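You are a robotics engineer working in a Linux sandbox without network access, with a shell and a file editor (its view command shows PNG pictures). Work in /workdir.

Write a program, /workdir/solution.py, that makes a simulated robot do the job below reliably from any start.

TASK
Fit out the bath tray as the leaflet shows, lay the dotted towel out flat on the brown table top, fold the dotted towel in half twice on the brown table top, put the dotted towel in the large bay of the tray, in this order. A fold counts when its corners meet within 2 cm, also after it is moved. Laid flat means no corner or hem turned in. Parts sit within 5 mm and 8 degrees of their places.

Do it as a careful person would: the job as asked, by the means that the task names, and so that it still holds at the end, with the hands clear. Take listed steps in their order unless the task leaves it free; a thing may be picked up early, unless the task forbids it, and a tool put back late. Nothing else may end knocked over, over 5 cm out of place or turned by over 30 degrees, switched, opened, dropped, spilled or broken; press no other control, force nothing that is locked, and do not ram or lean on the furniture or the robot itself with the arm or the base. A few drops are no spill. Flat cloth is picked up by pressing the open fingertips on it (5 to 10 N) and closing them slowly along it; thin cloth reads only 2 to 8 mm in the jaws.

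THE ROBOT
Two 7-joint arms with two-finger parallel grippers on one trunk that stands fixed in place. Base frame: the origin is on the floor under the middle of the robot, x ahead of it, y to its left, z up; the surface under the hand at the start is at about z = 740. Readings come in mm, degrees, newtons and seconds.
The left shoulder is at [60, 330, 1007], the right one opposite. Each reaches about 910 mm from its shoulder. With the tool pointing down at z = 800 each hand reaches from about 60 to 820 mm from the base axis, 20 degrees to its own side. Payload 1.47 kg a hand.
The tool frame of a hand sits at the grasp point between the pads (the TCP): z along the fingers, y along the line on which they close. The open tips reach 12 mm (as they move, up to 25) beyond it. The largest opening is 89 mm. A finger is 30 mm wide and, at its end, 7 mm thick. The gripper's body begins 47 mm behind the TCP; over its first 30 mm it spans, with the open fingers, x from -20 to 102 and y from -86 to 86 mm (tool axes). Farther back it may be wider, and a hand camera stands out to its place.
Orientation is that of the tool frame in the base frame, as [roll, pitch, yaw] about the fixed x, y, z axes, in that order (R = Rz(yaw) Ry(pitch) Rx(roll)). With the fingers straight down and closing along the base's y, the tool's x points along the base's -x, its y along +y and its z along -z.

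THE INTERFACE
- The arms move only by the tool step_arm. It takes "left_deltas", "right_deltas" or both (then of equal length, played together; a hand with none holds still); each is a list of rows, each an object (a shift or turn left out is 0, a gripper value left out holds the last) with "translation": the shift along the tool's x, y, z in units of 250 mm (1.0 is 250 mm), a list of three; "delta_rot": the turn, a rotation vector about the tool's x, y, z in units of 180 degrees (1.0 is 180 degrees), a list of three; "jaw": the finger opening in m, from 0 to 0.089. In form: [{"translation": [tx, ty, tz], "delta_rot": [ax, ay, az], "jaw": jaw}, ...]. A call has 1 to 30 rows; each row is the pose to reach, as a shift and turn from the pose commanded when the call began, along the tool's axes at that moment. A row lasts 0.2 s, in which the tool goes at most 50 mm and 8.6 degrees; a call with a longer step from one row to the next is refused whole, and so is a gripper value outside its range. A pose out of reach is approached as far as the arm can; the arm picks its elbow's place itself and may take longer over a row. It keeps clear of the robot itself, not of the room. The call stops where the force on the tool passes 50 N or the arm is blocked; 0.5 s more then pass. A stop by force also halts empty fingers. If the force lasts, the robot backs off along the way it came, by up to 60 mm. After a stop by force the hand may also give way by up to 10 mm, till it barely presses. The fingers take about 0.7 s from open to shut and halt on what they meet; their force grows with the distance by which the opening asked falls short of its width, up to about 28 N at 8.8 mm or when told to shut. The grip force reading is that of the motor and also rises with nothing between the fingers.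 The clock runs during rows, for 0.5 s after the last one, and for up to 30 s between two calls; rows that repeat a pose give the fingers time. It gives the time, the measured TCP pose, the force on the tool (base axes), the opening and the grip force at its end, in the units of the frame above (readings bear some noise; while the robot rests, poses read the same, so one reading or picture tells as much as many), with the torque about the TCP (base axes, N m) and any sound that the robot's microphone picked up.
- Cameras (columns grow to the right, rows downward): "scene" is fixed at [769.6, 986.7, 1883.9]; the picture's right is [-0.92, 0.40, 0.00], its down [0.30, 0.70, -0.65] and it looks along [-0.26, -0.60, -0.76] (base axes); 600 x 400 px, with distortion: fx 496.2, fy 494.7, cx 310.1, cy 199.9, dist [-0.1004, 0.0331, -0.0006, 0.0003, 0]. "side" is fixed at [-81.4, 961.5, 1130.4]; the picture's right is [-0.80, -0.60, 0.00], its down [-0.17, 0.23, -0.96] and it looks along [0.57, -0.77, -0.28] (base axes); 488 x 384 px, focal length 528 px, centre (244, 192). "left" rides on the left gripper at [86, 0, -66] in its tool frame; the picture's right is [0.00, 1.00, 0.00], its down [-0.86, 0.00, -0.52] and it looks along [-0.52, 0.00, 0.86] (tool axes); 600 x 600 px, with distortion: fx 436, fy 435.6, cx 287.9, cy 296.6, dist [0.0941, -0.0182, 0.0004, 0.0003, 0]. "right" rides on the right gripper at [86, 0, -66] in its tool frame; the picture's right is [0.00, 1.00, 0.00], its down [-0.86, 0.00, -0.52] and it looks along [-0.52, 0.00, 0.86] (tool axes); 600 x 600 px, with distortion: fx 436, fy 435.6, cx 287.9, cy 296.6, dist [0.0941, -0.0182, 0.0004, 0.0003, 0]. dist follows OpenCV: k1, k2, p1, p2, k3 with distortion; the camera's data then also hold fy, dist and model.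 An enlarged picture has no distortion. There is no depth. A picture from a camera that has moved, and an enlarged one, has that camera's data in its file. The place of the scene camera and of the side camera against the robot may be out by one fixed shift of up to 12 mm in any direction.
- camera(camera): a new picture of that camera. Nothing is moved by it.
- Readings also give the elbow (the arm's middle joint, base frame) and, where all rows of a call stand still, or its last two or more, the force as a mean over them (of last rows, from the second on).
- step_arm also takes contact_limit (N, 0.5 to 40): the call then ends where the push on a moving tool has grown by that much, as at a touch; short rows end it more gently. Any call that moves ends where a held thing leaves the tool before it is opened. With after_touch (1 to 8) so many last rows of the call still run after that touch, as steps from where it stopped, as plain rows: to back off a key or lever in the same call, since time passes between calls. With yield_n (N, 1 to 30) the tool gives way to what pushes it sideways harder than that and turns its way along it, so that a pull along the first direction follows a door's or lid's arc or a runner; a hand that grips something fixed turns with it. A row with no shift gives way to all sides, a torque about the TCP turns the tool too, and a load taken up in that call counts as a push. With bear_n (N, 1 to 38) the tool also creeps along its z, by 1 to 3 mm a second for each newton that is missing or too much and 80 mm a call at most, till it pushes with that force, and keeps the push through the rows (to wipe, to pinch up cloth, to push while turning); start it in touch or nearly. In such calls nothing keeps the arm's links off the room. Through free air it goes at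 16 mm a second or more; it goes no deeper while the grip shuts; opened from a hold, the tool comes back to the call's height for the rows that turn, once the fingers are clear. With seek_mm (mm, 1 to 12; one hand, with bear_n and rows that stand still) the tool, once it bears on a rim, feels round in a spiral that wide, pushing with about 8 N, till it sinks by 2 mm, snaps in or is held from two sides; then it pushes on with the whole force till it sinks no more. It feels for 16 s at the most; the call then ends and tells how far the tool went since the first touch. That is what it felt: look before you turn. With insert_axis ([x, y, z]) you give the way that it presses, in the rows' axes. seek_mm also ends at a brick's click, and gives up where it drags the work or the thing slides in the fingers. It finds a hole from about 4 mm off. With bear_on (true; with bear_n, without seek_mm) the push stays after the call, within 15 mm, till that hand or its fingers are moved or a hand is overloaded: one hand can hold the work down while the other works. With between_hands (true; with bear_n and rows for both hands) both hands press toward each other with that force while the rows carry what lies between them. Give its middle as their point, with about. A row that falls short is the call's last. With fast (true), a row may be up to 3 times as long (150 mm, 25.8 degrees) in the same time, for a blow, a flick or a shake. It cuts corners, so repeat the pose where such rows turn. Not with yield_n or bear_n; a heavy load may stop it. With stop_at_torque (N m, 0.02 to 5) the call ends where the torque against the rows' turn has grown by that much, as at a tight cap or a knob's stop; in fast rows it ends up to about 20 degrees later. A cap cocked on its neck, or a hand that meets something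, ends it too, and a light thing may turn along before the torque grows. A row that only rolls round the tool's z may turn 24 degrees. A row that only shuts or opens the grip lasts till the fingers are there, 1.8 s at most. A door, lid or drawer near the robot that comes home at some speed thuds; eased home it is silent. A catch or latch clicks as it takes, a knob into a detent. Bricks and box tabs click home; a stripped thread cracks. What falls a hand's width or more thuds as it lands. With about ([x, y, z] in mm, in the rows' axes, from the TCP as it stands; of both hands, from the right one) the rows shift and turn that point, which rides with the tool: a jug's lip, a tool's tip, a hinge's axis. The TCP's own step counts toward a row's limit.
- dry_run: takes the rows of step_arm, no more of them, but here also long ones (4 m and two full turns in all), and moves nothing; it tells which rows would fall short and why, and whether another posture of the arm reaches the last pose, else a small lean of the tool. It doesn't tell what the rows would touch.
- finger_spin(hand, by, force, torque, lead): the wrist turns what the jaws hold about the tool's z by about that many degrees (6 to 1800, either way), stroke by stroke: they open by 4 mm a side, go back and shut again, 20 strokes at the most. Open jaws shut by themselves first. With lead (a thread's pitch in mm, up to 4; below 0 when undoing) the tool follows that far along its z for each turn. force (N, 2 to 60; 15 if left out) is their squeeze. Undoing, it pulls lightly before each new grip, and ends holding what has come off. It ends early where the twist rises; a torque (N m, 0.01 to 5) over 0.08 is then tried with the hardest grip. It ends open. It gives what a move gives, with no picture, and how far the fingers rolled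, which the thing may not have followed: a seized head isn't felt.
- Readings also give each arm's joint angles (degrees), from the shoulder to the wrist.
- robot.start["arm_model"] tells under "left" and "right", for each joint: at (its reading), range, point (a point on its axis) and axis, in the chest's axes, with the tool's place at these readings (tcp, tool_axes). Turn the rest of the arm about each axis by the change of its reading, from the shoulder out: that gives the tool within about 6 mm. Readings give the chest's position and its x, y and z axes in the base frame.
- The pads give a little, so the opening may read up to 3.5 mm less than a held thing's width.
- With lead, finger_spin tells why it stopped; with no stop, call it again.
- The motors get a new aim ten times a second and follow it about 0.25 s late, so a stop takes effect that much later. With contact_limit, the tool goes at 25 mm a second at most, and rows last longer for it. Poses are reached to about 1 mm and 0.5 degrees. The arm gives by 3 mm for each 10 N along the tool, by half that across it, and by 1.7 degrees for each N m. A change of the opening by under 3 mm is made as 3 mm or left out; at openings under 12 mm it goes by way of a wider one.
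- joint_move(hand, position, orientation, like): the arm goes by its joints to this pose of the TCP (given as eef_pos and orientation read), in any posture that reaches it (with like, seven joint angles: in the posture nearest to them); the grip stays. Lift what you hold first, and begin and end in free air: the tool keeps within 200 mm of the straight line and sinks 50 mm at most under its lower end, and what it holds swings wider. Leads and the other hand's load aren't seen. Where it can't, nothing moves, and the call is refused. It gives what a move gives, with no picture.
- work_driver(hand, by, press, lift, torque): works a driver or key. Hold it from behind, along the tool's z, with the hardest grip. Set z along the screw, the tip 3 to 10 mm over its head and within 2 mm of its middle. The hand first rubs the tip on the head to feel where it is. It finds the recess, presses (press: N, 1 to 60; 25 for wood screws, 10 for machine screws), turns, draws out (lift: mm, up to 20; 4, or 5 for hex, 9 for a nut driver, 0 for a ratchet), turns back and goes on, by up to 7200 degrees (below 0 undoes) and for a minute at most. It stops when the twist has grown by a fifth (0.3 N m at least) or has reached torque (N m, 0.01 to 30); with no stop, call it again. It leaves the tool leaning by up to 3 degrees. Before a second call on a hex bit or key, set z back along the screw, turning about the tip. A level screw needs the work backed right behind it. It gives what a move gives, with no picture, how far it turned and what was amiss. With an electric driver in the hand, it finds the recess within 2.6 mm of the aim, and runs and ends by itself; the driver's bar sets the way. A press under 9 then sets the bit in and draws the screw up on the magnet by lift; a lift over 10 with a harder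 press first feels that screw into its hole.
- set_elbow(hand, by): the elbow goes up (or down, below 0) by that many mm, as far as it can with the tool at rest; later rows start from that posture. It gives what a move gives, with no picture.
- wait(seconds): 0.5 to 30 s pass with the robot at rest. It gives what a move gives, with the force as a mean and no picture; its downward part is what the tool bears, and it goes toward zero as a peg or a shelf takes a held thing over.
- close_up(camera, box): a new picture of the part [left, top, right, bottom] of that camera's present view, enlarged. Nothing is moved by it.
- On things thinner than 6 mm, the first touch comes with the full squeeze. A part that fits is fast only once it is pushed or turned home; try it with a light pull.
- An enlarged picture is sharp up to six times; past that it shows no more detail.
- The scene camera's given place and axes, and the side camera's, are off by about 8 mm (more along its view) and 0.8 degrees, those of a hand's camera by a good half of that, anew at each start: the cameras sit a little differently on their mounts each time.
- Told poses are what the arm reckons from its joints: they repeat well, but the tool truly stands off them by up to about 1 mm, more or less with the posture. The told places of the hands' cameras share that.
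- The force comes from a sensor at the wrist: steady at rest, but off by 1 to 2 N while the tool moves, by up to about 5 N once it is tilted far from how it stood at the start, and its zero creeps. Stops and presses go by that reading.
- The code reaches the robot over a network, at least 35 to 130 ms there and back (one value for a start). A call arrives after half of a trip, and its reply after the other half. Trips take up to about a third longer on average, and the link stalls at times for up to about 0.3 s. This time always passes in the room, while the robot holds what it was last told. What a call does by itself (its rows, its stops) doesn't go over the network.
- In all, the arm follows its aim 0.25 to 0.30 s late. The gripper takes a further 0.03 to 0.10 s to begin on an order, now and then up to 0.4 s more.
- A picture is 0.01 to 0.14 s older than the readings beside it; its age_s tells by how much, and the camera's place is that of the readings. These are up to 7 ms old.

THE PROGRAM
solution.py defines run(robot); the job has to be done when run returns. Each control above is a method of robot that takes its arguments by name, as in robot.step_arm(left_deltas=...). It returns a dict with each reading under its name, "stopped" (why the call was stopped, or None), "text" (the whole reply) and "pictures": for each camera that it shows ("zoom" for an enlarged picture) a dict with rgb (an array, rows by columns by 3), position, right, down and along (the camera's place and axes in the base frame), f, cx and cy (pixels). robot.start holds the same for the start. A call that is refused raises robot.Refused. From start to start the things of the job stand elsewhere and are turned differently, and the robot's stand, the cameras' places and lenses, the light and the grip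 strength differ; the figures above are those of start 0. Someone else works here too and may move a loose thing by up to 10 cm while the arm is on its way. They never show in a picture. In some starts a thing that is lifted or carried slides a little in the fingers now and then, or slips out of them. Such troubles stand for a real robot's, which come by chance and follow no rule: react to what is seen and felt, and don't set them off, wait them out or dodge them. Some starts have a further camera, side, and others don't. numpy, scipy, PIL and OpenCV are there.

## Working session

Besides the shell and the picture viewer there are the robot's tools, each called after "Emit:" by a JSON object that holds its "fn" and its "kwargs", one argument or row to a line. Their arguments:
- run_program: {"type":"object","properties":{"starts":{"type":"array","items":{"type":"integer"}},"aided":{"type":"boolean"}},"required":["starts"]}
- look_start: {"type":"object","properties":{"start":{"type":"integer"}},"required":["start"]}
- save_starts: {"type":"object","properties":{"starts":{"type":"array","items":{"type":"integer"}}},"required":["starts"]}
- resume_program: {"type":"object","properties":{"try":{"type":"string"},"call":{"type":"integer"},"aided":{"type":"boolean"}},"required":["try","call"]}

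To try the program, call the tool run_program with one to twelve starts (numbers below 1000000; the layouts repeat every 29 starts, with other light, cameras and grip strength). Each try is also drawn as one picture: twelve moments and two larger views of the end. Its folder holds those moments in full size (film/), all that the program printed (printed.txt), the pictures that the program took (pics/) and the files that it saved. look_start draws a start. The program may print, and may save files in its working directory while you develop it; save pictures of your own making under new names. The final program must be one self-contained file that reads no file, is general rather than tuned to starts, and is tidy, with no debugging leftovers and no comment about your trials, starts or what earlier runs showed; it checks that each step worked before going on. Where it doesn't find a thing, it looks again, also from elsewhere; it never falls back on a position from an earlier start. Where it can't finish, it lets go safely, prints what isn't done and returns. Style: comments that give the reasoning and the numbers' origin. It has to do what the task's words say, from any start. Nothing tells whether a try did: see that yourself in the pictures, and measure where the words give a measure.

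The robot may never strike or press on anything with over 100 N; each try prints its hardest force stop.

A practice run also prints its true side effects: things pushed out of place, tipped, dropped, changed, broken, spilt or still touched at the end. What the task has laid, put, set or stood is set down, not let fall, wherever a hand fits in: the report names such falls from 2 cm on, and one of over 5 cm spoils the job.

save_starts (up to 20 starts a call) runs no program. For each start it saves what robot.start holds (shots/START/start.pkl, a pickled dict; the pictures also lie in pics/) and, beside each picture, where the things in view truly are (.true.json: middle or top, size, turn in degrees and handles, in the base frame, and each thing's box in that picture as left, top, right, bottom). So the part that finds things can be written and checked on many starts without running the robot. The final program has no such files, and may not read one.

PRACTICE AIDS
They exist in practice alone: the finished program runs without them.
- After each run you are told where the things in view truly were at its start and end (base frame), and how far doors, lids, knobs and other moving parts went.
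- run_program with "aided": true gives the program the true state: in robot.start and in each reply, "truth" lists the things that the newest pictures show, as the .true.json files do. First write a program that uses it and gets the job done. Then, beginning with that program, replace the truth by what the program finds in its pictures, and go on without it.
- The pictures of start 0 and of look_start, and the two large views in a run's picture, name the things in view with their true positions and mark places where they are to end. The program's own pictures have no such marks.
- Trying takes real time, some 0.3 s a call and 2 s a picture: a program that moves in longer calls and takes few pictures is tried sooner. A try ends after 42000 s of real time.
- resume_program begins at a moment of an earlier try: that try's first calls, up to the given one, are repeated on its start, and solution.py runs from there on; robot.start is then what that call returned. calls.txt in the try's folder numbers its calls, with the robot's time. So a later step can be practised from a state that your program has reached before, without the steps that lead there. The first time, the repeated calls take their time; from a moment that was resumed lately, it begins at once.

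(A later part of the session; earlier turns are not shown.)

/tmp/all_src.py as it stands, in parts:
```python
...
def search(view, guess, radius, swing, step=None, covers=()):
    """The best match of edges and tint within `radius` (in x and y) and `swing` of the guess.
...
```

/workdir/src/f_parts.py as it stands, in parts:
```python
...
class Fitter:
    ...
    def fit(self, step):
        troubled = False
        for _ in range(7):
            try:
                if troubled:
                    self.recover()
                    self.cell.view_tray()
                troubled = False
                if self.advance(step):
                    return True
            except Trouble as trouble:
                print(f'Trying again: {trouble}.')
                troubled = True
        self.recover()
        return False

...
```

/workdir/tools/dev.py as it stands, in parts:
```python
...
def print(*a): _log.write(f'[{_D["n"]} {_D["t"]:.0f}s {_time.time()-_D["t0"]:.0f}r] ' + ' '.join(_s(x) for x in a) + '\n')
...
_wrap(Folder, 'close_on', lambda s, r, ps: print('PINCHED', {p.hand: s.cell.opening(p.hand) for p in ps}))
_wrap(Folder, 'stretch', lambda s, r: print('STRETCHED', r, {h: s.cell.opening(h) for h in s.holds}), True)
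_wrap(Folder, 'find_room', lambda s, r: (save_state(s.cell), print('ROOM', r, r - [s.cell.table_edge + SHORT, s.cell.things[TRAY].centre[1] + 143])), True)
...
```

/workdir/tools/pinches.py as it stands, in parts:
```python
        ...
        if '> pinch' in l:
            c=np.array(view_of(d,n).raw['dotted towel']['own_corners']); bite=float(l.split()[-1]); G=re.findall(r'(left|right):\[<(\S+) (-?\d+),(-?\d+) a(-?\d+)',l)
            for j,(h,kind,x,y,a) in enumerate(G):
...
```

Emit:
{"fn": "run_program", "kwargs": {
  "starts": [87,89,90,92,96,97,100,103,106,109,114,115],
  "aided": true
}}

```text
start 87: the program ran to its end; ended at 933 s after 402 calls; force stops 0; side effects: none; picture: runs/027_start87/film.png
truly, at the start (base frame, mm): bottle stand middle [387.0, 312.0, 765.0], turned 120.0 degrees; small shampoo bottle middle [572.0, 503.0, 785.0], turned -98.0 degrees; small conditioner bottle middle [422.0, 605.0, 785.0], turned 71.0 degrees; small body wash bottle middle [437.0, 496.0, 785.0], turned 69.0 degrees; blue soap dish middle [529.0, 281.0, 765.0], turned 45.0 degrees; yuzu soap middle [503.0, 422.0, 753.0], turned 2.0 degrees; dotted towel middle [505.0, 148.0, 762.0], its own corners [[503.0, 128.0, 741.0], [618.0, 114.0, 748.0], [429.0, 98.0, 772.0], [340.0, 139.0, 741.0]], 22% lying open; brown table top top [640.0, 50.0, 740.0], turned -90.0 degrees; large bay of the tray top [475.0, -280.0, 746.0], turned -90.0 degrees; cypress bath tray middle [475.0, -250.0, 761.0], turned -90.0 degrees; leaflet middle [765.0, -68.0, 873.0], turned -94.0 degrees
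truly, at the end (base frame, mm): bottle stand middle [521.0, -142.0, 771.0], turned 90.0 degrees; small shampoo bottle middle [569.0, -142.0, 791.0], turned -104.0 degrees; small conditioner bottle middle [521.0, -142.0, 791.0], turned 59.0 degrees; small body wash bottle middle [473.0, -142.0, 791.0], turned 26.0 degrees; blue soap dish middle [397.0, -143.0, 771.0], turned -89.0 degrees; yuzu soap middle [398.0, -142.0, 801.0], turned 91.0 degrees; dotted towel middle [485.0, -284.0, 753.0], its own corners [[588.0, -356.0, 750.0], [557.0, -331.0, 747.0], [580.0, -354.0, 753.0], [594.0, -335.0, 750.0]], 25% lying open; brown table top top [640.0, 50.0, 740.0], turned -90.0 degrees; large bay of the tray top [476.0, -281.0, 746.0], turned -89.0 degrees; cypress bath tray middle [476.0, -251.0, 761.0], turned -89.0 degrees; leaflet middle [765.0, -68.0, 873.0], turned -94.0 degrees

start 89: the program ran to its end; ended at 1062 s after 493 calls; force stops 0; side effects: none; picture: runs/027_start89/film.png
truly, at the start (base frame, mm): bottle stand middle [430.0, 383.0, 765.0], turned 119.0 degrees; small shampoo bottle middle [240.0, 450.0, 785.0], turned 43.0 degrees; small conditioner bottle middle [472.0, 263.0, 785.0], turned 93.0 degrees; small body wash bottle middle [322.0, 480.0, 785.0], turned 105.0 degrees; blue soap dish middle [708.0, 456.0, 765.0], turned -17.0 degrees; yuzu soap middle [423.0, 525.0, 753.0], turned -126.0 degrees; dotted towel middle [379.0, 52.0, 763.0], its own corners [[408.0, 62.0, 741.0], [503.0, 31.0, 752.0], [308.0, -28.0, 781.0], [230.0, 4.0, 741.0]], 23% lying open; brown table top top [540.0, 50.0, 740.0], turned -90.0 degrees; large bay of the tray top [375.0, -280.0, 746.0], turned -90.0 degrees; leaflet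 middle [717.0, 99.0, 873.0], turned -87.0 degrees; cypress bath tray middle [375.0, -250.0, 761.0], turned -90.0 degrees
truly, at the end (base frame, mm): bottle stand middle [421.0, -142.0, 771.0], turned 90.0 degrees; small shampoo bottle middle [468.0, -142.0, 791.0], turned -30.0 degrees; small conditioner bottle middle [421.0, -142.0, 791.0], turned 43.0 degrees; small body wash bottle middle [374.0, -142.0, 791.0], turned 166.0 degrees; blue soap dish middle [295.0, -141.0, 771.0], turned 90.0 degrees; yuzu soap middle [423.0, 525.0, 753.0], turned -126.0 degrees; dotted towel middle [404.0, 189.0, 755.0], its own corners [[358.0, 312.0, 745.0], [379.0, 250.0, 749.0], [400.0, 7.0, 746.0], [342.0, 233.0, 743.0]], 26% lying open; brown table top top [540.0, 50.0, 740.0], turned -90.0 degrees; large bay of the tray top [374.0, -280.0, 746.0], turned -90.0 degrees; cypress bath tray middle [374.0, -250.0, 761.0], turned -90.0 degrees
EXC

start 90: the program ran to its end; ended at 882 s after 342 calls; force stops 0; side effects: bt rack on the floor; tenugui is still touched; picture: runs/027_start90/film.png
truly, at the start (base frame, mm): bottle stand middle [371.0, 367.0, 765.0], turned 0.0 degrees; small shampoo bottle middle [577.0, 270.0, 785.0], turned 5.0 degrees; small conditioner bottle middle [598.0, 370.0, 785.0], turned 101.0 degrees; small body wash bottle middle [439.0, 326.0, 785.0], turned 166.0 degrees; blue soap dish middle [579.0, 184.0, 765.0], turned 110.0 degrees; yuzu soap middle [670.0, 406.0, 753.0], turned 116.0 degrees; dotted towel middle [523.0, -21.0, 762.0], its own corners [[533.0, -8.0, 741.0], [640.0, -30.0, 746.0], [456.0, -50.0, 767.0], [397.0, -94.0, 741.0]], 21% lying open; brown table top top [690.0, -50.0, 740.0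], turned -90.0 degrees; large bay of the tray top [525.0, -380.0, 746.0], turned -90.0 degrees; cypress bath tray middle [525.0, -350.0, 761.0], turned -90.0 degrees
truly, at the end (base frame, mm): bottle stand middle [265.0, 419.0, 25.0], turned -174.0 degrees; small shampoo bottle middle [577.0, 270.0, 785.0], turned 5.0 degrees; small conditioner bottle middle [598.0, 370.0, 785.0], turned 101.0 degrees; small body wash bottle middle [439.0, 326.0, 785.0], turned 166.0 degrees; blue soap dish middle [448.0, -242.0, 771.0], turned 90.0 degrees; yuzu soap middle [450.0, -242.0, 801.0], turned 90.0 degrees; dotted towel middle [380.0, 227.0, 857.0], its own corners [[352.0, 316.0, 822.0], [416.0, 248.0, 1047.0], [339.0, 287.0, 744.0], [355.0, 121.0, 690.0]], 12% lying open; brown table top top [690.0, -50.0, 740.0], turned -90.0 degrees; large bay of the tray top [528.0, -379.0, 746.0], turned -89.0 degrees; cypress bath tray middle [528.0, -349.0, 761.0], turned -89.0 degrees

start 92: the program ran to its end; ended at 937 s after 403 calls; force stops 0; side effects: none; picture: runs/027_start92/film.png
truly, at the start (base frame, mm): bottle stand middle [411.0, 204.0, 765.0], turned 11.0 degrees; small shampoo bottle middle [676.0, 238.0, 785.0], turned 55.0 degrees; small conditioner bottle middle [750.0, 292.0, 785.0], turned -127.0 degrees; small body wash bottle middle [470.0, 394.0, 785.0], turned -3.0 degrees; blue soap dish middle [787.0, 185.0, 765.0], turned 159.0 degrees; yuzu soap middle [544.0, 242.0, 753.0], turned -62.0 degrees; dotted towel middle [601.0, -38.0, 762.0], its own corners [[603.0, -34.0, 741.0], [717.0, -81.0, 748.0], [509.0, -25.0, 756.0], [437.0, -36.0, 741.0]], 21% lying open; brown table top top [690.0, -100.0, 740.0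], turned -90.0 degrees; large bay of the tray top [525.0, -430.0, 746.0], turned -90.0 degrees; cypress bath tray middle [525.0, -400.0, 761.0], turned -90.0 degrees; leaflet middle [830.0, -125.0, 873.0], turned -91.0 degrees; folded blue t-shirt middle [522.0, 975.0, 771.0], turned -89.0 degrees; folded blue t-shirt middle [525.0, 980.0, 750.0], turned -91.0 degrees
truly, at the end (base frame, mm): bottle stand middle [573.0, -292.0, 771.0], turned -90.0 degrees; small shampoo bottle middle [525.0, -291.0, 791.0], turned 2.0 degrees; small conditioner bottle middle [572.0, -291.0, 791.0], turned -116.0 degrees; small body wash bottle middle [620.0, -292.0, 791.0], turned -146.0 degrees; blue soap dish middle [446.0, -292.0, 771.0], turned 91.0 degrees; yuzu soap middle [447.0, -293.0, 801.0], turned -89.0 degrees; dotted towel middle [539.0, -433.0, 751.0], its own corners [[641.0, -509.0, 753.0], [632.0, -516.0, 752.0], [622.0, -520.0, 756.0], [645.0, -489.0, 757.0]], 26% lying open; brown table top top [690.0, -100.0, 740.0], turned -90.0 degrees; large bay of the tray top [525.0, -430.0, 746.0], turned -90.0 degrees; cypress bath tray middle [525.0, -400.0, 761.0], turned -90.0 degrees

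start 96: the program ran to its end; ended at 1094 s after 495 calls; force stops 2, the hardest at 73 N; side effects: tenugui is still touched; picture: runs/027_start96/film.png
truly, at the start (base frame, mm): bottle stand middle [690.0, 336.0, 765.0], turned -25.0 degrees; small shampoo bottle middle [536.0, 220.0, 785.0], turned 102.0 degrees; small conditioner bottle middle [474.0, 430.0, 785.0], turned 16.0 degrees; small body wash bottle middle [469.0, 172.0, 785.0], turned 85.0 degrees; blue soap dish middle [733.0, 496.0, 765.0], turned 137.0 degrees; yuzu soap middle [599.0, 505.0, 753.0], turned 58.0 degrees; dotted towel middle [604.0, 110.0, 760.0], its own corners [[617.0, 116.0, 741.0], [714.0, 52.0, 746.0], [512.0, 114.0, 765.0], [446.0, 110.0, 741.0]], 22% lying open; brown table top top [740.0, 0.0, 740.0], turned -90.0 degrees; large bay of the tray top [575.0, -330.0, 746.0], turned -90.0 degrees; cypress bath tray middle [575.0, -300.0, 761.0], turned -90.0 degrees; leaflet middle [836.0, -131.0, 873.0], turned -95.0 degrees
truly, at the end (base frame, mm): bottle stand middle [615.0, -191.0, 771.0], turned -89.0 degrees; small shampoo bottle middle [662.0, -190.0, 791.0], turned 81.0 degrees; small conditioner bottle middle [614.0, -191.0, 791.0], turned -43.0 degrees; small body wash bottle middle [566.0, -191.0, 791.0], turned 45.0 degrees; blue soap dish middle [489.0, -192.0, 771.0], turned -89.0 degrees; yuzu soap middle [488.0, -191.0, 801.0], turned 91.0 degrees; dotted towel middle [477.0, 92.0, 1002.0], its own corners [[464.0, 312.0, 1044.0], [491.0, 188.0, 845.0], [407.0, -64.0, 998.0], [496.0, -40.0, 960.0]], 18% lying open; brown table top top [740.0, 0.0, 740.0], turned -90.0 degrees; large bay of the tray top [571.0, -329.0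, 746.0], turned -89.0 degrees; cypress bath tray middle [570.0, -300.0, 761.0], turned -89.0 degrees; leaflet middle [836.0, -131.0, 873.0], turned -95.0 degrees
EXC

start 97: the program ran to its end; ended at 1222 s after 583 calls; force stops 1, the hardest at 77 N; side effects: tenugui is still touched; picture: runs/027_start97/film.png
truly, at the start (base frame, mm): bottle stand middle [406.0, 431.0, 765.0], turned 99.0 degrees; small shampoo bottle middle [357.0, 284.0, 785.0], turned -132.0 degrees; small conditioner bottle middle [367.0, 171.0, 785.0], turned 108.0 degrees; small body wash bottle middle [614.0, 226.0, 785.0], turned 38.0 degrees; blue soap dish middle [747.0, 184.0, 765.0], turned -18.0 degrees; yuzu soap middle [534.0, 188.0, 753.0], turned -9.0 degrees; dotted towel middle [429.0, -46.0, 762.0], its own corners [[433.0, -50.0, 741.0], [547.0, -91.0, 749.0], [334.0, -64.0, 766.0], [267.0, -65.0, 741.0]], 23% lying open; brown table top top [590.0, -100.0, 740.0], turned -90.0 degrees; large bay of the tray top [425.0, -430.0, 746.0], turned -90.0 degrees; leaflet middle [713.0, -130.0, 873.0], turned -87.0 degrees; cypress bath tray middle [425.0, -400.0, 761.0], turned -90.0 degrees; folded blue t-shirt middle [422.0, 975.0, 771.0], turned -89.0 degrees; folded blue t-shirt middle [425.0, 980.0, 750.0], turned -91.0 degrees
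truly, at the end (base frame, mm): bottle stand middle [473.0, -292.0, 771.0], turned 90.0 degrees; small shampoo bottle middle [521.0, -292.0, 791.0], turned 153.0 degrees; small conditioner bottle middle [473.0, -291.0, 791.0], turned 44.0 degrees; small body wash bottle middle [425.0, -292.0, 791.0], turned -93.0 degrees; blue soap dish middle [346.0, -292.0, 771.0], turned -90.0 degrees; yuzu soap middle [347.0, -293.0, 801.0], turned -91.0 degrees; dotted towel middle [381.0, -29.0, 751.0], its own corners [[356.0, -148.0, 751.0], [298.0, -81.0, 741.0], [390.0, 203.0, 750.0], [336.0, 31.0, 741.0]], 33% lying open; brown table top top [590.0, -100.0, 740.0], turned -90.0 degrees; large bay of the tray top [425.0, -430.0, 746.0], turned -90.0 degrees; cypress bath tray middle [425.0, -400.0, 761.0], turned -90.0 degrees; leaflet middle [713.0, -130.0, 873.0], turned -87.0 degrees
EXC

start 100: the program ran to its end; ended at 766 s after 365 calls; force stops 1, the hardest at 63 N; side effects: none; picture: runs/027_start100/film.png
truly, at the start (base frame, mm): bottle stand middle [662.0, 353.0, 765.0], turned -160.0 degrees; small shampoo bottle middle [632.0, 150.0, 785.0], turned 17.0 degrees; small conditioner bottle middle [505.0, 346.0, 785.0], turned 101.0 degrees; small body wash bottle middle [566.0, 198.0, 785.0], turned 85.0 degrees; blue soap dish middle [469.0, 259.0, 765.0], turned -177.0 degrees; yuzu soap middle [709.0, 31.0, 753.0], turned -118.0 degrees; dotted towel middle [604.0, -65.0, 761.0], its own corners [[624.0, -74.0, 741.0], [692.0, -156.0, 756.0], [509.0, -42.0, 750.0], [454.0, -7.0, 742.0]], 22% lying open; brown table top top [740.0, -150.0, 740.0], turned -90.0 degrees; large bay of the tray top [575.0, -480.0, 746.0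], turned -90.0 degrees; cypress bath tray middle [575.0, -450.0, 761.0], turned -90.0 degrees; folded blue t-shirt middle [572.0, 925.0, 771.0], turned -89.0 degrees; folded blue t-shirt middle [575.0, 930.0, 750.0], turned -91.0 degrees
truly, at the end (base frame, mm): bottle stand middle [621.0, -340.0, 771.0], turned -90.0 degrees; small shampoo bottle middle [669.0, -339.0, 791.0], turned 0.0 degrees; small conditioner bottle middle [620.0, -340.0, 791.0], turned 46.0 degrees; small body wash bottle middle [573.0, -340.0, 791.0], turned 10.0 degrees; blue soap dish middle [497.0, -341.0, 771.0], turned -89.0 degrees; yuzu soap middle [497.0, -340.0, 801.0], turned -89.0 degrees; dotted towel middle [578.0, -475.0, 753.0], its own corners [[684.0, -538.0, 747.0], [680.0, -537.0, 757.0], [682.0, -531.0, 757.0], [674.0, -519.0, 755.0]], 25% lying open; brown table top top [740.0, -150.0, 740.0], turned -90.0 degrees; large bay of the tray top [575.0, -478.0, 746.0], turned -90.0 degrees; cypress bath tray middle [575.0, -448.0, 761.0], turned -90.0 degrees

start 103: the program ran to its end; ended at 1051 s after 461 calls; force stops 1, the hardest at 67 N; side effects: tenugui is still touched; picture: runs/027_start103/film.png
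truly, at the start (base frame, mm): bottle stand middle [328.0, 305.0, 765.0], turned -35.0 degrees; small shampoo bottle middle [482.0, 505.0, 785.0], turned 42.0 degrees; small conditioner bottle middle [515.0, 155.0, 785.0], turned -93.0 degrees; small body wash bottle middle [699.0, 339.0, 785.0], turned -128.0 degrees; blue soap dish middle [723.0, 250.0, 765.0], turned -112.0 degrees; yuzu soap middle [686.0, 495.0, 753.0], turned 144.0 degrees; dotted towel middle [451.0, 15.0, 762.0], its own corners [[486.0, 4.0, 744.0], [555.0, -59.0, 754.0], [359.0, 4.0, 756.0], [300.0, 46.0, 741.0]], 22% lying open; brown table top top [590.0, 0.0, 740.0], turned -90.0 degrees; large bay of the tray top [425.0, -330.0, 746.0], turned -90.0 degrees; cypress bath tray middle [425.0, -300.0, 761.0], turned -90.0 degrees; leaflet middle [707.0, -90.0, 873.0], turned -80.0 degrees
truly, at the end (base frame, mm): bottle stand middle [471.0, -191.0, 771.0], turned -90.0 degrees; small shampoo bottle middle [519.0, -190.0, 791.0], turned -12.0 degrees; small conditioner bottle middle [470.0, -191.0, 791.0], turned -121.0 degrees; small body wash bottle middle [423.0, -191.0, 791.0], turned -154.0 degrees; blue soap dish middle [347.0, -192.0, 771.0], turned 90.0 degrees; yuzu soap middle [347.0, -192.0, 801.0], turned 90.0 degrees; dotted towel middle [403.0, 203.0, 749.0], its own corners [[408.0, 412.0, 741.0], [371.0, 281.0, 741.0], [329.0, 50.0, 745.0], [436.0, 125.0, 741.0]], 43% lying open; brown table top top [590.0, 0.0, 740.0], turned -90.0 degrees; large bay of the tray top [425.0, -330.0, 746.0], turned -90.0 degrees; cypress bath tray middle [425.0, -300.0, 761.0], turned -90.0 degrees
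EXC

start 106: the program ran to its end; ended at 1094 s after 487 calls; force stops 5, the hardest at 88 N; side effects: tenugui is still touched; picture: runs/027_start106/film.png
truly, at the start (base frame, mm): bottle stand middle [560.0, 264.0, 765.0], turned 62.0 degrees; small shampoo bottle middle [463.0, 110.0, 785.0], turned -75.0 degrees; small conditioner bottle middle [756.0, 428.0, 785.0], turned -168.0 degrees; small body wash bottle middle [446.0, 312.0, 785.0], turned 171.0 degrees; blue soap dish middle [697.0, 240.0, 765.0], turned -165.0 degrees; yuzu soap middle [610.0, 385.0, 753.0], turned -116.0 degrees; dotted towel middle [615.0, 30.0, 760.0], its own corners [[628.0, 36.0, 741.0], [725.0, -12.0, 747.0], [557.0, 1.0, 755.0], [442.0, 10.0, 742.0]], 24% lying open; brown table top top [740.0, -100.0, 740.0], turned -90.0 degrees; large bay of the tray top [575.0, -430.0, 746.0], turned -90.0 degrees; cypress bath tray middle [575.0, -400.0, 761.0], turned -90.0 degrees
truly, at the end (base frame, mm): bottle stand middle [627.0, -293.0, 771.0], turned 90.0 degrees; small shampoo bottle middle [675.0, -293.0, 791.0], turned -119.0 degrees; small conditioner bottle middle [626.0, -293.0, 791.0], turned 135.0 degrees; small body wash bottle middle [579.0, -292.0, 791.0], turned 154.0 degrees; blue soap dish middle [503.0, -294.0, 771.0], turned -90.0 degrees; yuzu soap middle [504.0, -295.0, 801.0], turned -90.0 degrees; dotted towel middle [641.0, 32.0, 744.0], its own corners [[722.0, -194.0, 754.0], [516.0, -24.0, 741.0], [721.0, 278.0, 741.0], [578.0, 83.0, 741.0]], 52% lying open; brown table top top [740.0, -100.0, 740.0], turned -90.0 degrees; large bay of the tray top [580.0, -431.0, 746.0], turned -90.0 degrees; cypress bath tray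 middle [580.0, -401.0, 761.0], turned -90.0 degrees; leaflet middle [927.0, -47.0, 873.0], turned -96.0 degrees
EXC

start 109: the program ran to its end; ended at 1064 s after 483 calls; force stops 0; side effects: none; picture: runs/027_start109/film.png
truly, at the start (base frame, mm): bottle stand middle [528.0, 181.0, 765.0], turned -92.0 degrees; small shampoo bottle middle [689.0, 30.0, 785.0], turned 103.0 degrees; small conditioner bottle middle [804.0, 296.0, 785.0], turned -24.0 degrees; small body wash bottle middle [537.0, 283.0, 785.0], turned -93.0 degrees; blue soap dish middle [497.0, 82.0, 765.0], turned 50.0 degrees; yuzu soap middle [689.0, 264.0, 753.0], turned 99.0 degrees; dotted towel middle [613.0, -132.0, 763.0], its own corners [[629.0, -132.0, 741.0], [741.0, -152.0, 752.0], [527.0, -165.0, 761.0], [445.0, -146.0, 742.0]], 22% lying open; brown table top top [740.0, -150.0, 740.0], turned -90.0 degrees; large bay of the tray top [575.0, -480.0, 746.0], turned -90.0 degrees; cypress bath tray middle [575.0, -450.0, 761.0], turned -90.0 degrees
truly, at the end (base frame, mm): bottle stand middle [647.0, -282.0, 771.0], turned -88.0 degrees; small shampoo bottle middle [694.0, -280.0, 791.0], turned 65.0 degrees; small conditioner bottle middle [646.0, -282.0, 791.0], turned -43.0 degrees; small body wash bottle middle [599.0, -284.0, 791.0], turned -133.0 degrees; blue soap dish middle [523.0, -287.0, 771.0], turned 92.0 degrees; yuzu soap middle [522.0, -288.0, 801.0], turned 92.0 degrees; dotted towel middle [571.0, 15.0, 742.0], its own corners [[716.0, 206.0, 741.0], [402.0, 211.0, 741.0], [418.0, -202.0, 745.0], [727.0, -163.0, 759.0]], 97% lying open; brown table top top [740.0, -150.0, 740.0], turned -90.0 degrees; large bay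 of the tray top [605.0, -422.0, 746.0], turned -88.0 degrees; leaflet middle [855.0, -91.0, 873.0], turned -86.0 degrees; cypress bath tray middle [604.0, -392.0, 761.0], turned -88.0 degrees
EXC

start 114: the program ran to its end; ended at 1286 s after 615 calls; force stops 1, the hardest at 54 N; side effects: tenugui is still touched; picture: runs/027_start114/film.png
truly, at the start (base frame, mm): bottle stand middle [396.0, 211.0, 765.0], turned 149.0 degrees; small shampoo bottle middle [505.0, 110.0, 785.0], turned -110.0 degrees; small conditioner bottle middle [539.0, 45.0, 785.0], turned -49.0 degrees; small body wash bottle middle [355.0, 343.0, 785.0], turned 34.0 degrees; blue soap dish middle [721.0, 188.0, 765.0], turned 23.0 degrees; yuzu soap middle [560.0, 251.0, 753.0], turned -6.0 degrees; dotted towel middle [470.0, -108.0, 765.0], its own corners [[485.0, -97.0, 741.0], [575.0, -148.0, 747.0], [410.0, -86.0, 752.0], [314.0, -134.0, 741.0]], 20% lying open; brown table top top [640.0, -150.0, 740.0], turned -90.0 degrees; large bay of the tray top [475.0, -480.0, 746.0], turned -90.0 degrees; cypress bath tray middle [475.0, -450.0, 761.0], turned -90.0 degrees
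truly, at the end (base frame, mm): bottle stand middle [524.0, -347.0, 771.0], turned 88.0 degrees; small shampoo bottle middle [571.0, -349.0, 791.0], turned -156.0 degrees; small conditioner bottle middle [523.0, -346.0, 791.0], turned -126.0 degrees; small body wash bottle middle [475.0, -345.0, 791.0], turned -37.0 degrees; blue soap dish middle [398.0, -344.0, 771.0], turned 88.0 degrees; yuzu soap middle [396.0, -344.0, 801.0], turned -91.0 degrees; dotted towel middle [460.0, 123.0, 752.0], its own corners [[306.0, -79.0, 741.0], [586.0, -50.0, 781.0], [579.0, 281.0, 770.0], [308.0, 319.0, 744.0]], 87% lying open; brown table top top [640.0, -150.0, 740.0], turned -90.0 degrees; large bay of the tray top [473.0, -484.0, 746.0], turned -92.0 degrees; leaflet middle [835.0, -112.0, 873.0], turned -100.0 degrees; cypress bath tray middle [474.0, -454.0, 761.0], turned -92.0 degrees
EXC

start 115: the program ran to its end; ended at 1129 s after 519 calls; force stops 1, the hardest at 69 N; side effects: none; picture: runs/027_start115/film.png
truly, at the start (base frame, mm): bottle stand middle [500.0, 268.0, 765.0], turned 134.0 degrees; small shampoo bottle middle [482.0, 470.0, 785.0], turned -61.0 degrees; small conditioner bottle middle [587.0, 480.0, 785.0], turned -46.0 degrees; small body wash bottle middle [635.0, 394.0, 785.0], turned 164.0 degrees; blue soap dish middle [665.0, 196.0, 765.0], turned 12.0 degrees; yuzu soap middle [718.0, 367.0, 753.0], turned -165.0 degrees; dotted towel middle [634.0, 49.0, 760.0], its own corners [[650.0, 41.0, 741.0], [737.0, -28.0, 748.0], [542.0, 41.0, 742.0], [475.0, 86.0, 741.0]], 23% lying open; brown table top top [740.0, 0.0, 740.0], turned -90.0 degrees; large bay of the tray top [575.0, -330.0, 746.0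], turned -90.0 degrees; cypress bath tray middle [575.0, -300.0, 761.0], turned -90.0 degrees
truly, at the end (base frame, mm): bottle stand middle [623.0, -192.0, 771.0], turned -90.0 degrees; small shampoo bottle middle [576.0, -193.0, 791.0], turned 105.0 degrees; small conditioner bottle middle [624.0, -192.0, 791.0], turned -82.0 degrees; small body wash bottle middle [671.0, -191.0, 791.0], turned 132.0 degrees; blue soap dish middle [497.0, -192.0, 771.0], turned -91.0 degrees; yuzu soap middle [499.0, -193.0, 801.0], turned -91.0 degrees; dotted towel middle [582.0, -329.0, 750.0], its own corners [[665.0, -416.0, 747.0], [691.0, -395.0, 747.0], [688.0, -392.0, 751.0], [685.0, -380.0, 752.0]], 27% lying open; brown table top top [740.0, 0.0, 740.0], turned -90.0 degrees; large bay of the tray top [575.0, -330.0, 746.0], turned -90.0 degrees; cypress bath tray middle [575.0, -300.0, 761.0], turned -90.0 degrees
```

```bash
cd /workdir
for r in runs/027_*; do echo "## $r $(grep FITTED $r/log.txt)"; grep -E 'Trying|Not done|NOT SEATED' $r/log.txt | sed 's/ [0-9]*r\]/]/; s/Trying again: //; s/the move was stopped: stopped//' | cut -c1-130; done
```

```text
## runs/027_start100 [220 425s 1460r] FITTED
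[35 86s]  in row 6 (left hand): the held thing left the tool; the commanded pose is now the measured one.
[156 318s] NOT SEATED <orange bottle [669.1,-338.7,791.0] y1.0 t0.0 s-1.00> true[668.0,-339.0,791.0] y90.0 t0
[156 318s] no hand can take the orange bottle where it stands.
[158 320s] no hand can take the orange bottle where it stands.
[160 322s] no hand can take the orange bottle where it stands.
[162 324s] no hand can take the orange bottle where it stands.
[164 325s] no hand can take the orange bottle where it stands.
[220 425s] Not done: the orange bottle is not in its place.
## runs/027_start103 [184 353s 1248r] FITTED
[112 226s] NOT SEATED <orange bottle [520.6,-192.6,791.0] y-0.8 t0.0 s-1.00> true[519.0,-190.0,791.0] y78.0 t0
[112 226s] no hand can take the orange bottle where it stands.
[114 228s] no hand can take the orange bottle where it stands.
[116 230s] no hand can take the orange bottle where it stands.
[118 232s] no hand can take the orange bottle where it stands.
[120 235s] no hand can take the orange bottle where it stands.
[176 344s] NOT SEATED <soap [338.9,-190.5,801.0] y179.6 t0.0 s-1.00> true[347.0,-192.0,801.0] y180.0 t0
[176 344s] no hand can take the soap where it stands.
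[178 346s] no hand can take the soap where it stands.
[180 350s] no hand can take the soap where it stands.
[182 351s] no hand can take the soap where it stands.
[184 353s] no hand can take the soap where it stands.
[184 353s] Not done: the orange bottle is not in its place.
[184 353s] Not done: the soap is not in its place.
## runs/027_start106 [202 415s 1528r] FITTED
[126 264s] NOT SEATED <orange bottle [672.7,-292.1,791.0] y-0.5 t0.0 s-1.00> true[671.0,-290.0,791.0] y-29.0 t0
[126 264s] no hand can take the orange bottle where it stands.
[128 266s] no hand can take the orange bottle where it stands.
[130 269s] no hand can take the orange bottle where it stands.
[132 271s] no hand can take the orange bottle where it stands.
[134 273s] no hand can take the orange bottle where it stands.
[136 275s] no hand can take the orange bottle where it stands.
[194 403s] NOT SEATED <soap [502.5,-292.9,801.0] y-0.8 t0.0 s-1.00> true[504.0,-295.0,801.0] y0.0 t0
[194 403s] no hand can take the soap where it stands.
[196 405s] no hand can take the soap where it stands.
[198 409s] no hand can take the soap where it stands.
[200 412s] no hand can take the soap where it stands.
[202 415s] no hand can take the soap where it stands.
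[202 415s] Not done: the orange bottle is not in its place.
[202 415s] Not done: the soap is not in its place.
[475 1068s] there is no clear way for the right hand.
## runs/027_start109 [195 373s 1339r] FITTED
[39 97s] the bottle stand does not go in.
[144 292s] NOT SEATED <orange bottle [696.4,-281.1,791.0] y1.9 t0.0 s-1.00> true[694.0,-280.0,791.0] y155.0 t0
[144 292s] no hand can take the orange bottle where it stands.
[146 294s] no hand can take the orange bottle where it stands.
[148 296s] no hand can take the orange bottle where it stands.
[150 298s] no hand can take the orange bottle where it stands.
[152 300s] no hand can take the orange bottle where it stands.
[195 373s] Not done: the orange bottle is not in its place.
[235 463s] the right hand does not get hold of the towel.
## runs/027_start114 [346 665s 2329r] FITTED
[119 241s] NOT SEATED <orange bottle [568.6,-342.4,791.0] y-0.1 t0.0 s-1.00> true[568.0,-341.0,791.0] y-64.0 t0
[143 282s] the orange bottle was not found.
[169 326s] the orange bottle was not found.
[195 370s] the orange bottle was not found.
[221 415s] the orange bottle was not found.
[247 460s] the orange bottle was not found.
[273 502s] the orange bottle was not found.
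[279 514s] the fingers met something on their way round the soap dish.
[286 524s] the soap dish has moved.
[346 665s] Not done: the orange bottle is not in its place.
[360 700s] the left hand fell short.
[600 1252s] there is no clear way for the right hand.
## runs/027_start115 [258 508s 1753r] FITTED
[63 145s]  in row 5 (left hand): the held thing left the tool; the commanded pose is now the measured one.
[99 213s] NOT SEATED <green bottle [671.7,-193.3,791.0] y179.6 t0.0 s-1.00> true[671.0,-191.0,791.0] y222.0 t0
[99 213s] no hand can take the green bottle where it stands.
[101 215s] no hand can take the green bottle where it stands.
[103 217s] no hand can take the green bottle where it stands.
[105 219s] no hand can take the green bottle where it stands.
[170 345s]  in row 4 (left hand): the held thing left the tool; the commanded pose is now the measured one.
[227 461s]  in row 1 (right hand): the held thing left the tool; the commanded pose is now the measured one.
[258 508s] Not done: the green bottle is not in its place.
[285 576s]  in row 14 (left hand): the held thing left the tool; the commanded pose is now the measured one.
## runs/027_start87 [235 517s 1793r] FITTED
[86 208s] the white bottle is no longer where it was.
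[162 362s] NOT SEATED <orange bottle [571.3,-142.2,791.0] y0.6 t0.0 s-1.00> true[571.0,-142.0,791.0] y-14.0 t0
[162 362s] no hand can take the orange bottle where it stands.
[164 364s] no hand can take the orange bottle where it stands.
[166 367s] no hand can take the orange bottle where it stands.
[168 370s] no hand can take the orange bottle where it stands.
[170 372s] no hand can take the orange bottle where it stands.
[227 508s] NOT SEATED <soap [395.2,-144.5,801.0] y-178.8 t0.0 s-1.00> true[398.0,-142.0,801.0] y181.0 t0
[227 508s] no hand can take the soap where it stands.
[229 510s] no hand can take the soap where it stands.
[231 512s] no hand can take the soap where it stands.
[233 514s] no hand can take the soap where it stands.
[235 517s] no hand can take the soap where it stands.
[235 517s] Not done: the orange bottle is not in its place.
[235 517s] Not done: the soap is not in its place.
[250 555s] the left hand fell short.
[268 597s] the left hand fell short.
## runs/027_start89 [201 387s 1361r] FITTED
[91 192s]  in row 4 (left hand): the held thing left the tool; the commanded pose is now the measured one.
[157 307s] NOT SEATED <orange bottle [462.3,-141.0,791.0] y0.3 t0.0 s-1.00> true[469.0,-142.0,791.0] y60.0 t0
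[157 307s] no hand can take the orange bottle where it stands.
[159 309s] no hand can take the orange bottle where it stands.
[161 312s] no hand can take the orange bottle where it stands.
[163 314s] no hand can take the orange bottle where it stands.
[165 316s] no hand can take the orange bottle where it stands.
[193 378s] NOT SEATED <soap dish [287.4,-142.4,771.0] y0.3 t0.0 s-1.00> true[295.0,-141.0,771.0] y180.0 t0
[193 378s] no hand can take the soap dish where it stands.
[195 380s] no hand can take the soap dish where it stands.
[197 383s] no hand can take the soap dish where it stands.
[199 385s] no hand can take the soap dish where it stands.
[201 387s] no hand can take the soap dish where it stands.
[201 387s] Not done: the orange bottle is not in its place.
[201 387s] Not done: the soap dish is not in its place.
[201 387s] Not done: the soap is not in its place.
[394 845s] the right hand fell short.
[416 885s] the towel has moved.
[457 973s]  in row 16 (right hand): the arm was blocked (forearm on something outside); the commanded pose is now the measured one
## runs/027_start90 [218 490s 1730r] FITTED
[41 105s] the bottle stand is no longer where it was.
[65 158s] the bottle stand is no longer where it was.
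[89 212s] the bottle stand is no longer where it was.
[113 265s] the bottle stand is no longer where it was.
[137 319s] the bottle stand is no longer where it was.
[161 372s] the bottle stand is no longer where it was.
[218 490s] Not done: the bottle stand is not in its place.
[218 490s] Not done: the green bottle is not in its place.
[218 490s] Not done: the white bottle is not in its place.
[218 490s] Not done: the orange bottle is not in its place.
[233 531s] there is no room to lay the towel.
[253 581s] there is no room to lay the towel.
[273 630s] there is no room to lay the towel.
[277 639s] the towel offers no place to take it by.
[280 648s] the towel offers no place to take it by.
[283 660s] the towel offers no place to take it by.
[286 670s] the towel offers no place to take it by.
[290 687s] the towel offers no place to take it by.
[294 702s] the towel offers no place to take it by.
[297 712s] the towel offers no place to take it by.
[300 722s] the towel offers no place to take it by.
[304 738s] the towel offers no place to take it by.
[308 753s] the towel offers no place to take it by.
[311 764s] the towel offers no place to take it by.
[314 776s] the towel offers no place to take it by.
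[317 788s] the towel offers no place to take it by.
[320 800s] the towel offers no place to take it by.
[323 810s] the towel offers no place to take it by.
[326 822s] the towel offers no place to take it by.
[329 833s] the towel offers no place to take it by.
[332 843s] the towel offers no place to take it by.
[335 854s] the towel offers no place to take it by.
[338 864s] the towel offers no place to take it by.
[341 876s] the towel offers no place to take it by.
[342 882s] Not done: the towel is not done.
## runs/027_start92 [224 448s 1461r] FITTED
[31 80s] the fingers met something on their way round the bottle stand.
[37 90s] the bottle stand has moved.
[82 180s] NOT SEATED <green bottle [622.4,-292.8,791.0] y-180.0 t0.0 s-1.00> true[620.0,-292.0,791.0] y-56.0 t0
[82 180s] no hand can take the green bottle where it stands.
[84 182s] no hand can take the green bottle where it stands.
[86 184s] no hand can take the green bottle where it stands.
[88 186s] no hand can take the green bottle where it stands.
[90 188s] no hand can take the green bottle where it stands.
[195 403s]  in row 14 (right hand): the held thing left the tool; the commanded pose is now the measured one.
[224 448s] Not done: the green bottle is not in its place.
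## runs/027_start96 [220 426s 1487r] FITTED
[62 130s]  in row 10 (right hand): the held thing left the tool; the commanded pose is now the measured one.
[155 302s] NOT SEATED <orange bottle [663.0,-187.2,791.0] y2.3 t0.0 s-1.00> true[662.0,-190.0,791.0] y171.0 t0
[155 302s] no hand can take the orange bottle where it stands.
[157 305s] no hand can take the orange bottle where it stands.
[159 306s] no hand can take the orange bottle where it stands.
[161 308s] no hand can take the orange bottle where it stands.
[163 310s] no hand can take the orange bottle where it stands.
[220 426s] Not done: the orange bottle is not in its place.
[226 446s] the right hand fell short.
## runs/027_start97 [323 613s 2044r] FITTED
[112 234s] NOT SEATED <orange bottle [521.6,-292.3,791.0] y-0.2 t0.0 s-1.00> true[521.0,-292.0,791.0] y243.0 t0
[136 276s] the orange bottle was not found.
[162 324s] the orange bottle was not found.
[188 370s] the orange bottle was not found.
[214 415s] the orange bottle was not found.
[240 460s] the orange bottle was not found.
[266 504s] the orange bottle was not found.
[323 613s] Not done: the orange bottle is not in its place.
[327 625s] the left hand fell short.
[330 632s] the left hand fell short.
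[333 639s] the left hand fell short.
[341 652s] the left hand fell short.
[345 662s] the left hand fell short.
[562 1173s] the towel has moved.
```

```bash
cd /workdir
cat > tools/tw.py <<'E'
#!/usr/bin/env python3
"""tw.py NNN : one line per run with the towel's course"""
import re,sys,glob,numpy as np
for d in sorted(glob.glob(f'/workdir/runs/{sys.argv[1]}*'),key=lambda d:int(d.split('start')[1])):
    out=[]
    for l in open(d+'/log.txt'):
        if 'TOP view' in l:
            m=re.search(r'view(\d+) area ([\d.]+)',l); 
            if out and out[-1].startswith('v'): out.pop()
            out.append(f'v{m[1]}:{float(m[2])*100:.0f}')
        elif '> take' in l: out.append(''.join(h[0]+('C' if k[0]=='C' else 'p') for h,k in re.findall(r'(left|right):\[<(\S+)',l)))
        elif 'PINCHED' in l and re.search(r':(0\.\d|1\.0)',l): out.append('miss')
        elif 'STRETCHED' in l: out.append('S'+re.search(r'STRETCHED (\d+)',l)[1])
        elif 'Trying' in l: out.append('!'+l[1:l.index(' ')])
        elif m:=re.search(r'> (stroke|press|tug|fold_first|fold_second|stow|inspect)',l): out.append(m[1].upper())
    print(d.split('start')[1],' '.join(out)[:900])
E
python3 tools/tw.py 027 | grep -v "^90"
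```

```text
87 !86 !162 !164 !166 !168 !170 !227 !229 !231 !233 !235 v53:22 lCrp !250 v56:24 lprp !268 v59:42 lCrp S398 v62:61 rC S399 v64:60 lC S312 v66:100 STROKE v67:101 PRESS PRESS v72:101 FOLD_FIRST rplp FOLD_SECOND v75:50 rp STOW v79:27 rp INSPECT v84:28
89 !91 !157 !159 !161 !163 !165 !193 !195 !197 !199 !201 v44:24 lprp S396 v47:53 lCrp S315 v51:60 lprp S272 v54:30 lprp S358 v59:35 lprp S301 v64:69 lprp S389 v67:45 lprp S274 v70:42 lprp S349 v74:50 lprp S399 v78:50 lCrp S295 !394 v82:59 lprp miss !416 v86:67 lprp S275 v91:58 lCrp S229 !457 v94:46 lCrC S373 v97:48 lp S235
92 !31 !37 !82 !84 !86 !88 !90 !195 v49:22 lCrp S400 v52:53 rC S352 v55:44 lprC S399 v58:27 lp S399 v60:38 lC S338 v62:100 STROKE v63:102 PRESS PRESS v68:100 TUG v69:101 FOLD_FIRST rplp FOLD_SECOND v72:52 rp miss STOW v77:26 rp INSPECT v82:30
96 !62 !155 !157 !159 !161 !163 v48:23 lprC !226 v50:23 lprC S283 v55:45 lCrp S400 v58:52 rC miss S339 v62:70 lprC S336 v66:66 lCrC S399 v69:44 lC S321 v71:99 STROKE v72:102 PRESS PRESS v77:92 lprC S267 v80:39 lprp S330 v84:51 lCrp S302 v88:68 lCrp S321 v92:80 lprp S381 v95:72 lCrp S370 v98:62 rp
97 !136 !162 !188 !214 !240 !266 v98:24 lCrp !327 v99:24 lCrp !330 v100:24 lCrp !333 v101:24 lprp !341 v104:24 lCrp !345 v105:24 lp v107:42 lprp S363 v112:65 lprC S373 v115:48 lC S338 v118:90 lprC S302 v122:76 lprC S228 v125:40 lprp S330 v129:47 lCrp S259 v132:55 lprp S319 v136:74 lCrp miss S362 v141:50 lprp miss miss !562 v146:48 lprp S208
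100 !35 !156 !158 !160 !162 !164 v44:21 lCrp S351 v49:37 lCrp S359 v53:78 lCrC S346 v56:101 STROKE v57:102 PRESS PRESS v62:102 FOLD_FIRST rplp FOLD_SECOND v65:49 rp STOW v69:26 rp INSPECT v74:26
103 !112 !114 !116 !118 !120 !176 !178 !180 !182 !184 v41:23 lprp S399 v44:55 lprC S313 v48:36 lprp S304 v52:34 lprp S399 v56:29 lprp S389 v59:24 lprp S388 v62:25 lprp S391 v65:31 lCrp S170 v68:31 lprp S299 v72:61 lprp S313 v76:46 lprp S329 v80:45 lprp S349 v84:45 lprp S327 v88:46 lprp S381 v91:49 lp
106 !126 !128 !130 !132 !134 !136 !194 !196 !198 !200 !202 v43:24 lprp S368 v46:39 lp S399 v48:46 rC S357 v52:40 lprC S332 v56:43 lprC S370 v59:28 lp S394 v61:41 lC S314 v63:101 STROKE v64:102 STROKE v65:102 PRESS PRESS v70:96 lprp S302 v75:95 lCrC S358 v78:100 STROKE v79:102 STROKE v80:103 PRESS PRESS v85:98 lprp S284 v90:94 lCrp S398 v93:50 rp !475 v94:53 lprp
109 !39 !144 !146 !148 !150 !152 v40:23 lprp S399 v43:44 rC miss miss miss !235 v47:48 lCrC S325 v51:65 lCrp S351 v57:57 lCrC S319 v61:43 lCrp S400 v64:42 rC S326 v67:40 lprp S316 v71:38 lprp S387 v74:39 lprC S294 v79:35 lprC S233 v82:34 lprp S367 v85:58 lprp S369 v88:52 lprp S289 v91:94 STROKE STROKE v92:100 STROKE
114 !143 !169 !195 !221 !247 !273 !279 !286 v109:20 lCrp !360 v112:18 lp v114:33 lprC S302 v119:32 lprC S309 v123:37 lCrC S288 v127:86 lprC S280 v131:84 lprC S251 v134:61 lCrC S366 v137:61 lC S307 v139:99 STROKE v140:101 STROKE v141:101 PRESS PRESS v146:100 lprp S330 v149:100 STROKE v150:101 PRESS PRESS v155:99 STROKE !600 v156:99 lprC S320
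115 !63 !99 !101 !103 !105 !170 !227 v55:24 lprp S384 v58:45 lC !285 v60:32 lCrp S274 v63:33 lprp S307 v68:77 lCrp S398 v71:45 rC S347 v73:100 STROKE v74:102 PRESS PRESS v79:98 STROKE v80:99 PRESS PRESS v85:100 lprp S330 v88:103 PRESS PRESS v93:102 FOLD_FIRST rplp FOLD_SECOND v96:52 rp STOW v100:27 rp INSPECT v105:29
```

```bash
cd /workdir; for r in runs/027_*; do grep -B1 "stopped: .*\(force on the tool passed\|passed\|blocked\|over 50\| N \)" $r/log.txt | grep -v '^--' | sed "s/ [0-9]*r\]/]/; s/^/${r##*start} /; s/ g[0-9]* q\[[^]]*\]//g" | cut -c1-190; done; grep -h "stopped:" runs/027_*/log.txt | sed 's/.*hand): //' | cut -c1-40 | sort | uniq -c
```

```text
100 [301 621s]   . step_ l16 [478.3,175.6,766.7,230.9,-0.3,0.1] F[0.3,-0.7,1.5] w13.3 r16 [482.8,-149.9,766.2,-222.3,-0.3,-0.2] F[0.1,-0.3,0.7] w3.5
100 [301 621s]   . stopped: stopped in row 3 (right hand): the force on the tool passed its limit at 63 N (the reading
103 [370 822s]   . step_ l16 [561.1,465.8,767.8,104.0,0.4,0.1] F[-0.4,-0.9,1.2] w27.6 r16 [558.6,152.2,769.5,-284.3,0.1,-0.0] F[0.7,-1.1,2.4] w27.6
103 [370 822s]   . stopped: stopped in row 4 (right hand): the force on the tool passed its limit at 67 N (the reading
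106 [343 765s]   . step_ l16 [487.7,162.3,767.9,224.5,-0.4,-0.1] F[-0.7,0.5,0.3] w4.3 r16 [487.3,-165.3,766.0,-48.2,-0.7,0.3] F[-0.3,-1.1,1.9] w13.2
106 [343 765s]   . stopped: stopped in row 3 (left hand): the force on the tool passed its limit at 83 N (the readings
106 [354 785s]   . step_ l16 [718.6,158.5,769.2,135.6,-0.2,-0.2] F[-0.8,0.1,1.6] w3.5 r16 [725.5,-171.1,765.3,-136.1,-0.4,-0.2] F[-0.5,-1.3,-0.2] w14.0
106 [354 785s]   . stopped: stopped in row 3 (left hand): the force on the tool passed its limit at 55 N (the readings
106 [394 880s]   . step_ l16 [716.2,209.4,769.1,315.7,-0.0,0.8] F[-1.4,-0.2,4.1] w0.0 r16 [713.0,-152.6,769.6,-314.8,0.1,-0.1] F[-0.5,-1.9,2.0] w13.5
106 [394 880s]   . stopped: stopped in row 3 (left hand): the force on the tool passed its limit at 65 N (the readings
106 [423 948s]   . step_ l16 [483.9,160.0,767.4,227.8,0.0,-0.1] F[0.1,-0.1,2.8] w3.2 r16 [484.6,-167.1,765.5,-47.3,-0.5,-0.3] F[-0.5,-1.4,0.4] w13.5
106 [423 948s]   . stopped: stopped in row 3 (left hand): the force on the tool passed its limit at 88 N (the readings
106 [434 967s]   . step_ l16 [712.0,162.5,769.0,139.8,-0.3,-0.3] F[-0.7,0.3,1.0] w3.5 r16 [707.4,-148.3,765.6,-141.5,-0.3,-0.5] F[0.1,-1.0,2.5] w13.2
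106 [434 967s]   . stopped: stopped in row 3 (left hand): the force on the tool passed its limit at 67 N (the readings
114 [586 1222s]   . step_ l16 [394.9,272.6,766.4,222.9,-0.1,0.4] F[0.5,-0.9,0.7] w3.1 r16 [405.9,-50.4,766.6,-225.0,0.1,-0.1] F[0.2,0.0,1.3] w13.7
114 [586 1222s]   . stopped: stopped in row 3 (left hand): the force on the tool passed its limit at 54 N (the readings
115 [381 805s]   . step_ l16 [474.9,279.3,766.6,232.9,-0.5,-0.1] F[-0.2,0.5,0.4] w3.6 r16 [476.2,-49.4,766.6,-225.5,-0.1,0.0] F[0.7,0.3,1.5] w13.7
115 [381 805s]   . stopped: stopped in row 3 (left hand): the force on the tool passed its limit at 69 N (the readings
87 [248 553s]   . step_ l13 [396.3,128.9,766.7,258.0,0.1,0.1] F[-1.0,-0.1,0.9] w2.7 r13 [553.2,157.0,777.7,-66.3,0.0,0.2] F[-0.8,-0.3,2.6] w8.5
87 [248 553s]   . stopped: stopped in row 11 (left hand): the arm was blocked (arm near the other arm); the commanded
89 [457 973s]   . step_ r16 [362.0,-528.8,1020.5,-275.0,-0.4,0.4] F[-1.1,0.0,-1.1] w88.8
89 [457 973s]   . stopped: stopped in row 16 (right hand): the arm was blocked (forearm on something outside); the co
89 [457 973s] Trying again: the move was stopped: stopped in row 16 (right hand): the arm was blocked (forearm on something outside); the commanded pose is now the measured one.
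96 [360 771s]   . step_ l16 [459.3,275.3,767.1,222.9,-0.5,-0.1] F[0.5,0.3,-0.1] w3.5 r16 [456.8,-48.4,766.5,-227.1,-0.4,-0.5] F[-1.4,-0.7,2.8] w13.2
96 [360 771s]   . stopped: stopped in row 3 (left hand): the force on the tool passed its limit at 73 N (the readings
96 [368 784s]   . step_ l16 [690.2,273.1,768.4,137.8,-0.3,-0.1] F[0.3,0.2,0.3] w3.5
96 [368 784s]   . stopped: stopped in row 3 (left hand): the force on the tool passed its limit at 66 N (the readings
97 [429 861s]   . step_ l16 [543.1,134.5,768.4,315.6,0.2,0.5] F[1.0,0.1,2.0] w27.7 r16 [544.9,-171.3,767.5,-315.6,0.4,0.1] F[0.1,-0.3,1.8] w27.7
97 [429 861s]   . stopped: stopped in row 4 (right hand): the force on the tool passed its limit at 77 N (the reading
      6 it sank and bears again, or is held from
      1 the arm was blocked (arm near the other 
      2 the arm was blocked (forearm on somethin
    402 the force on the tool changed by as much
     12 the force on the tool passed its limit a
     16 the held thing left the tool; the comman
```

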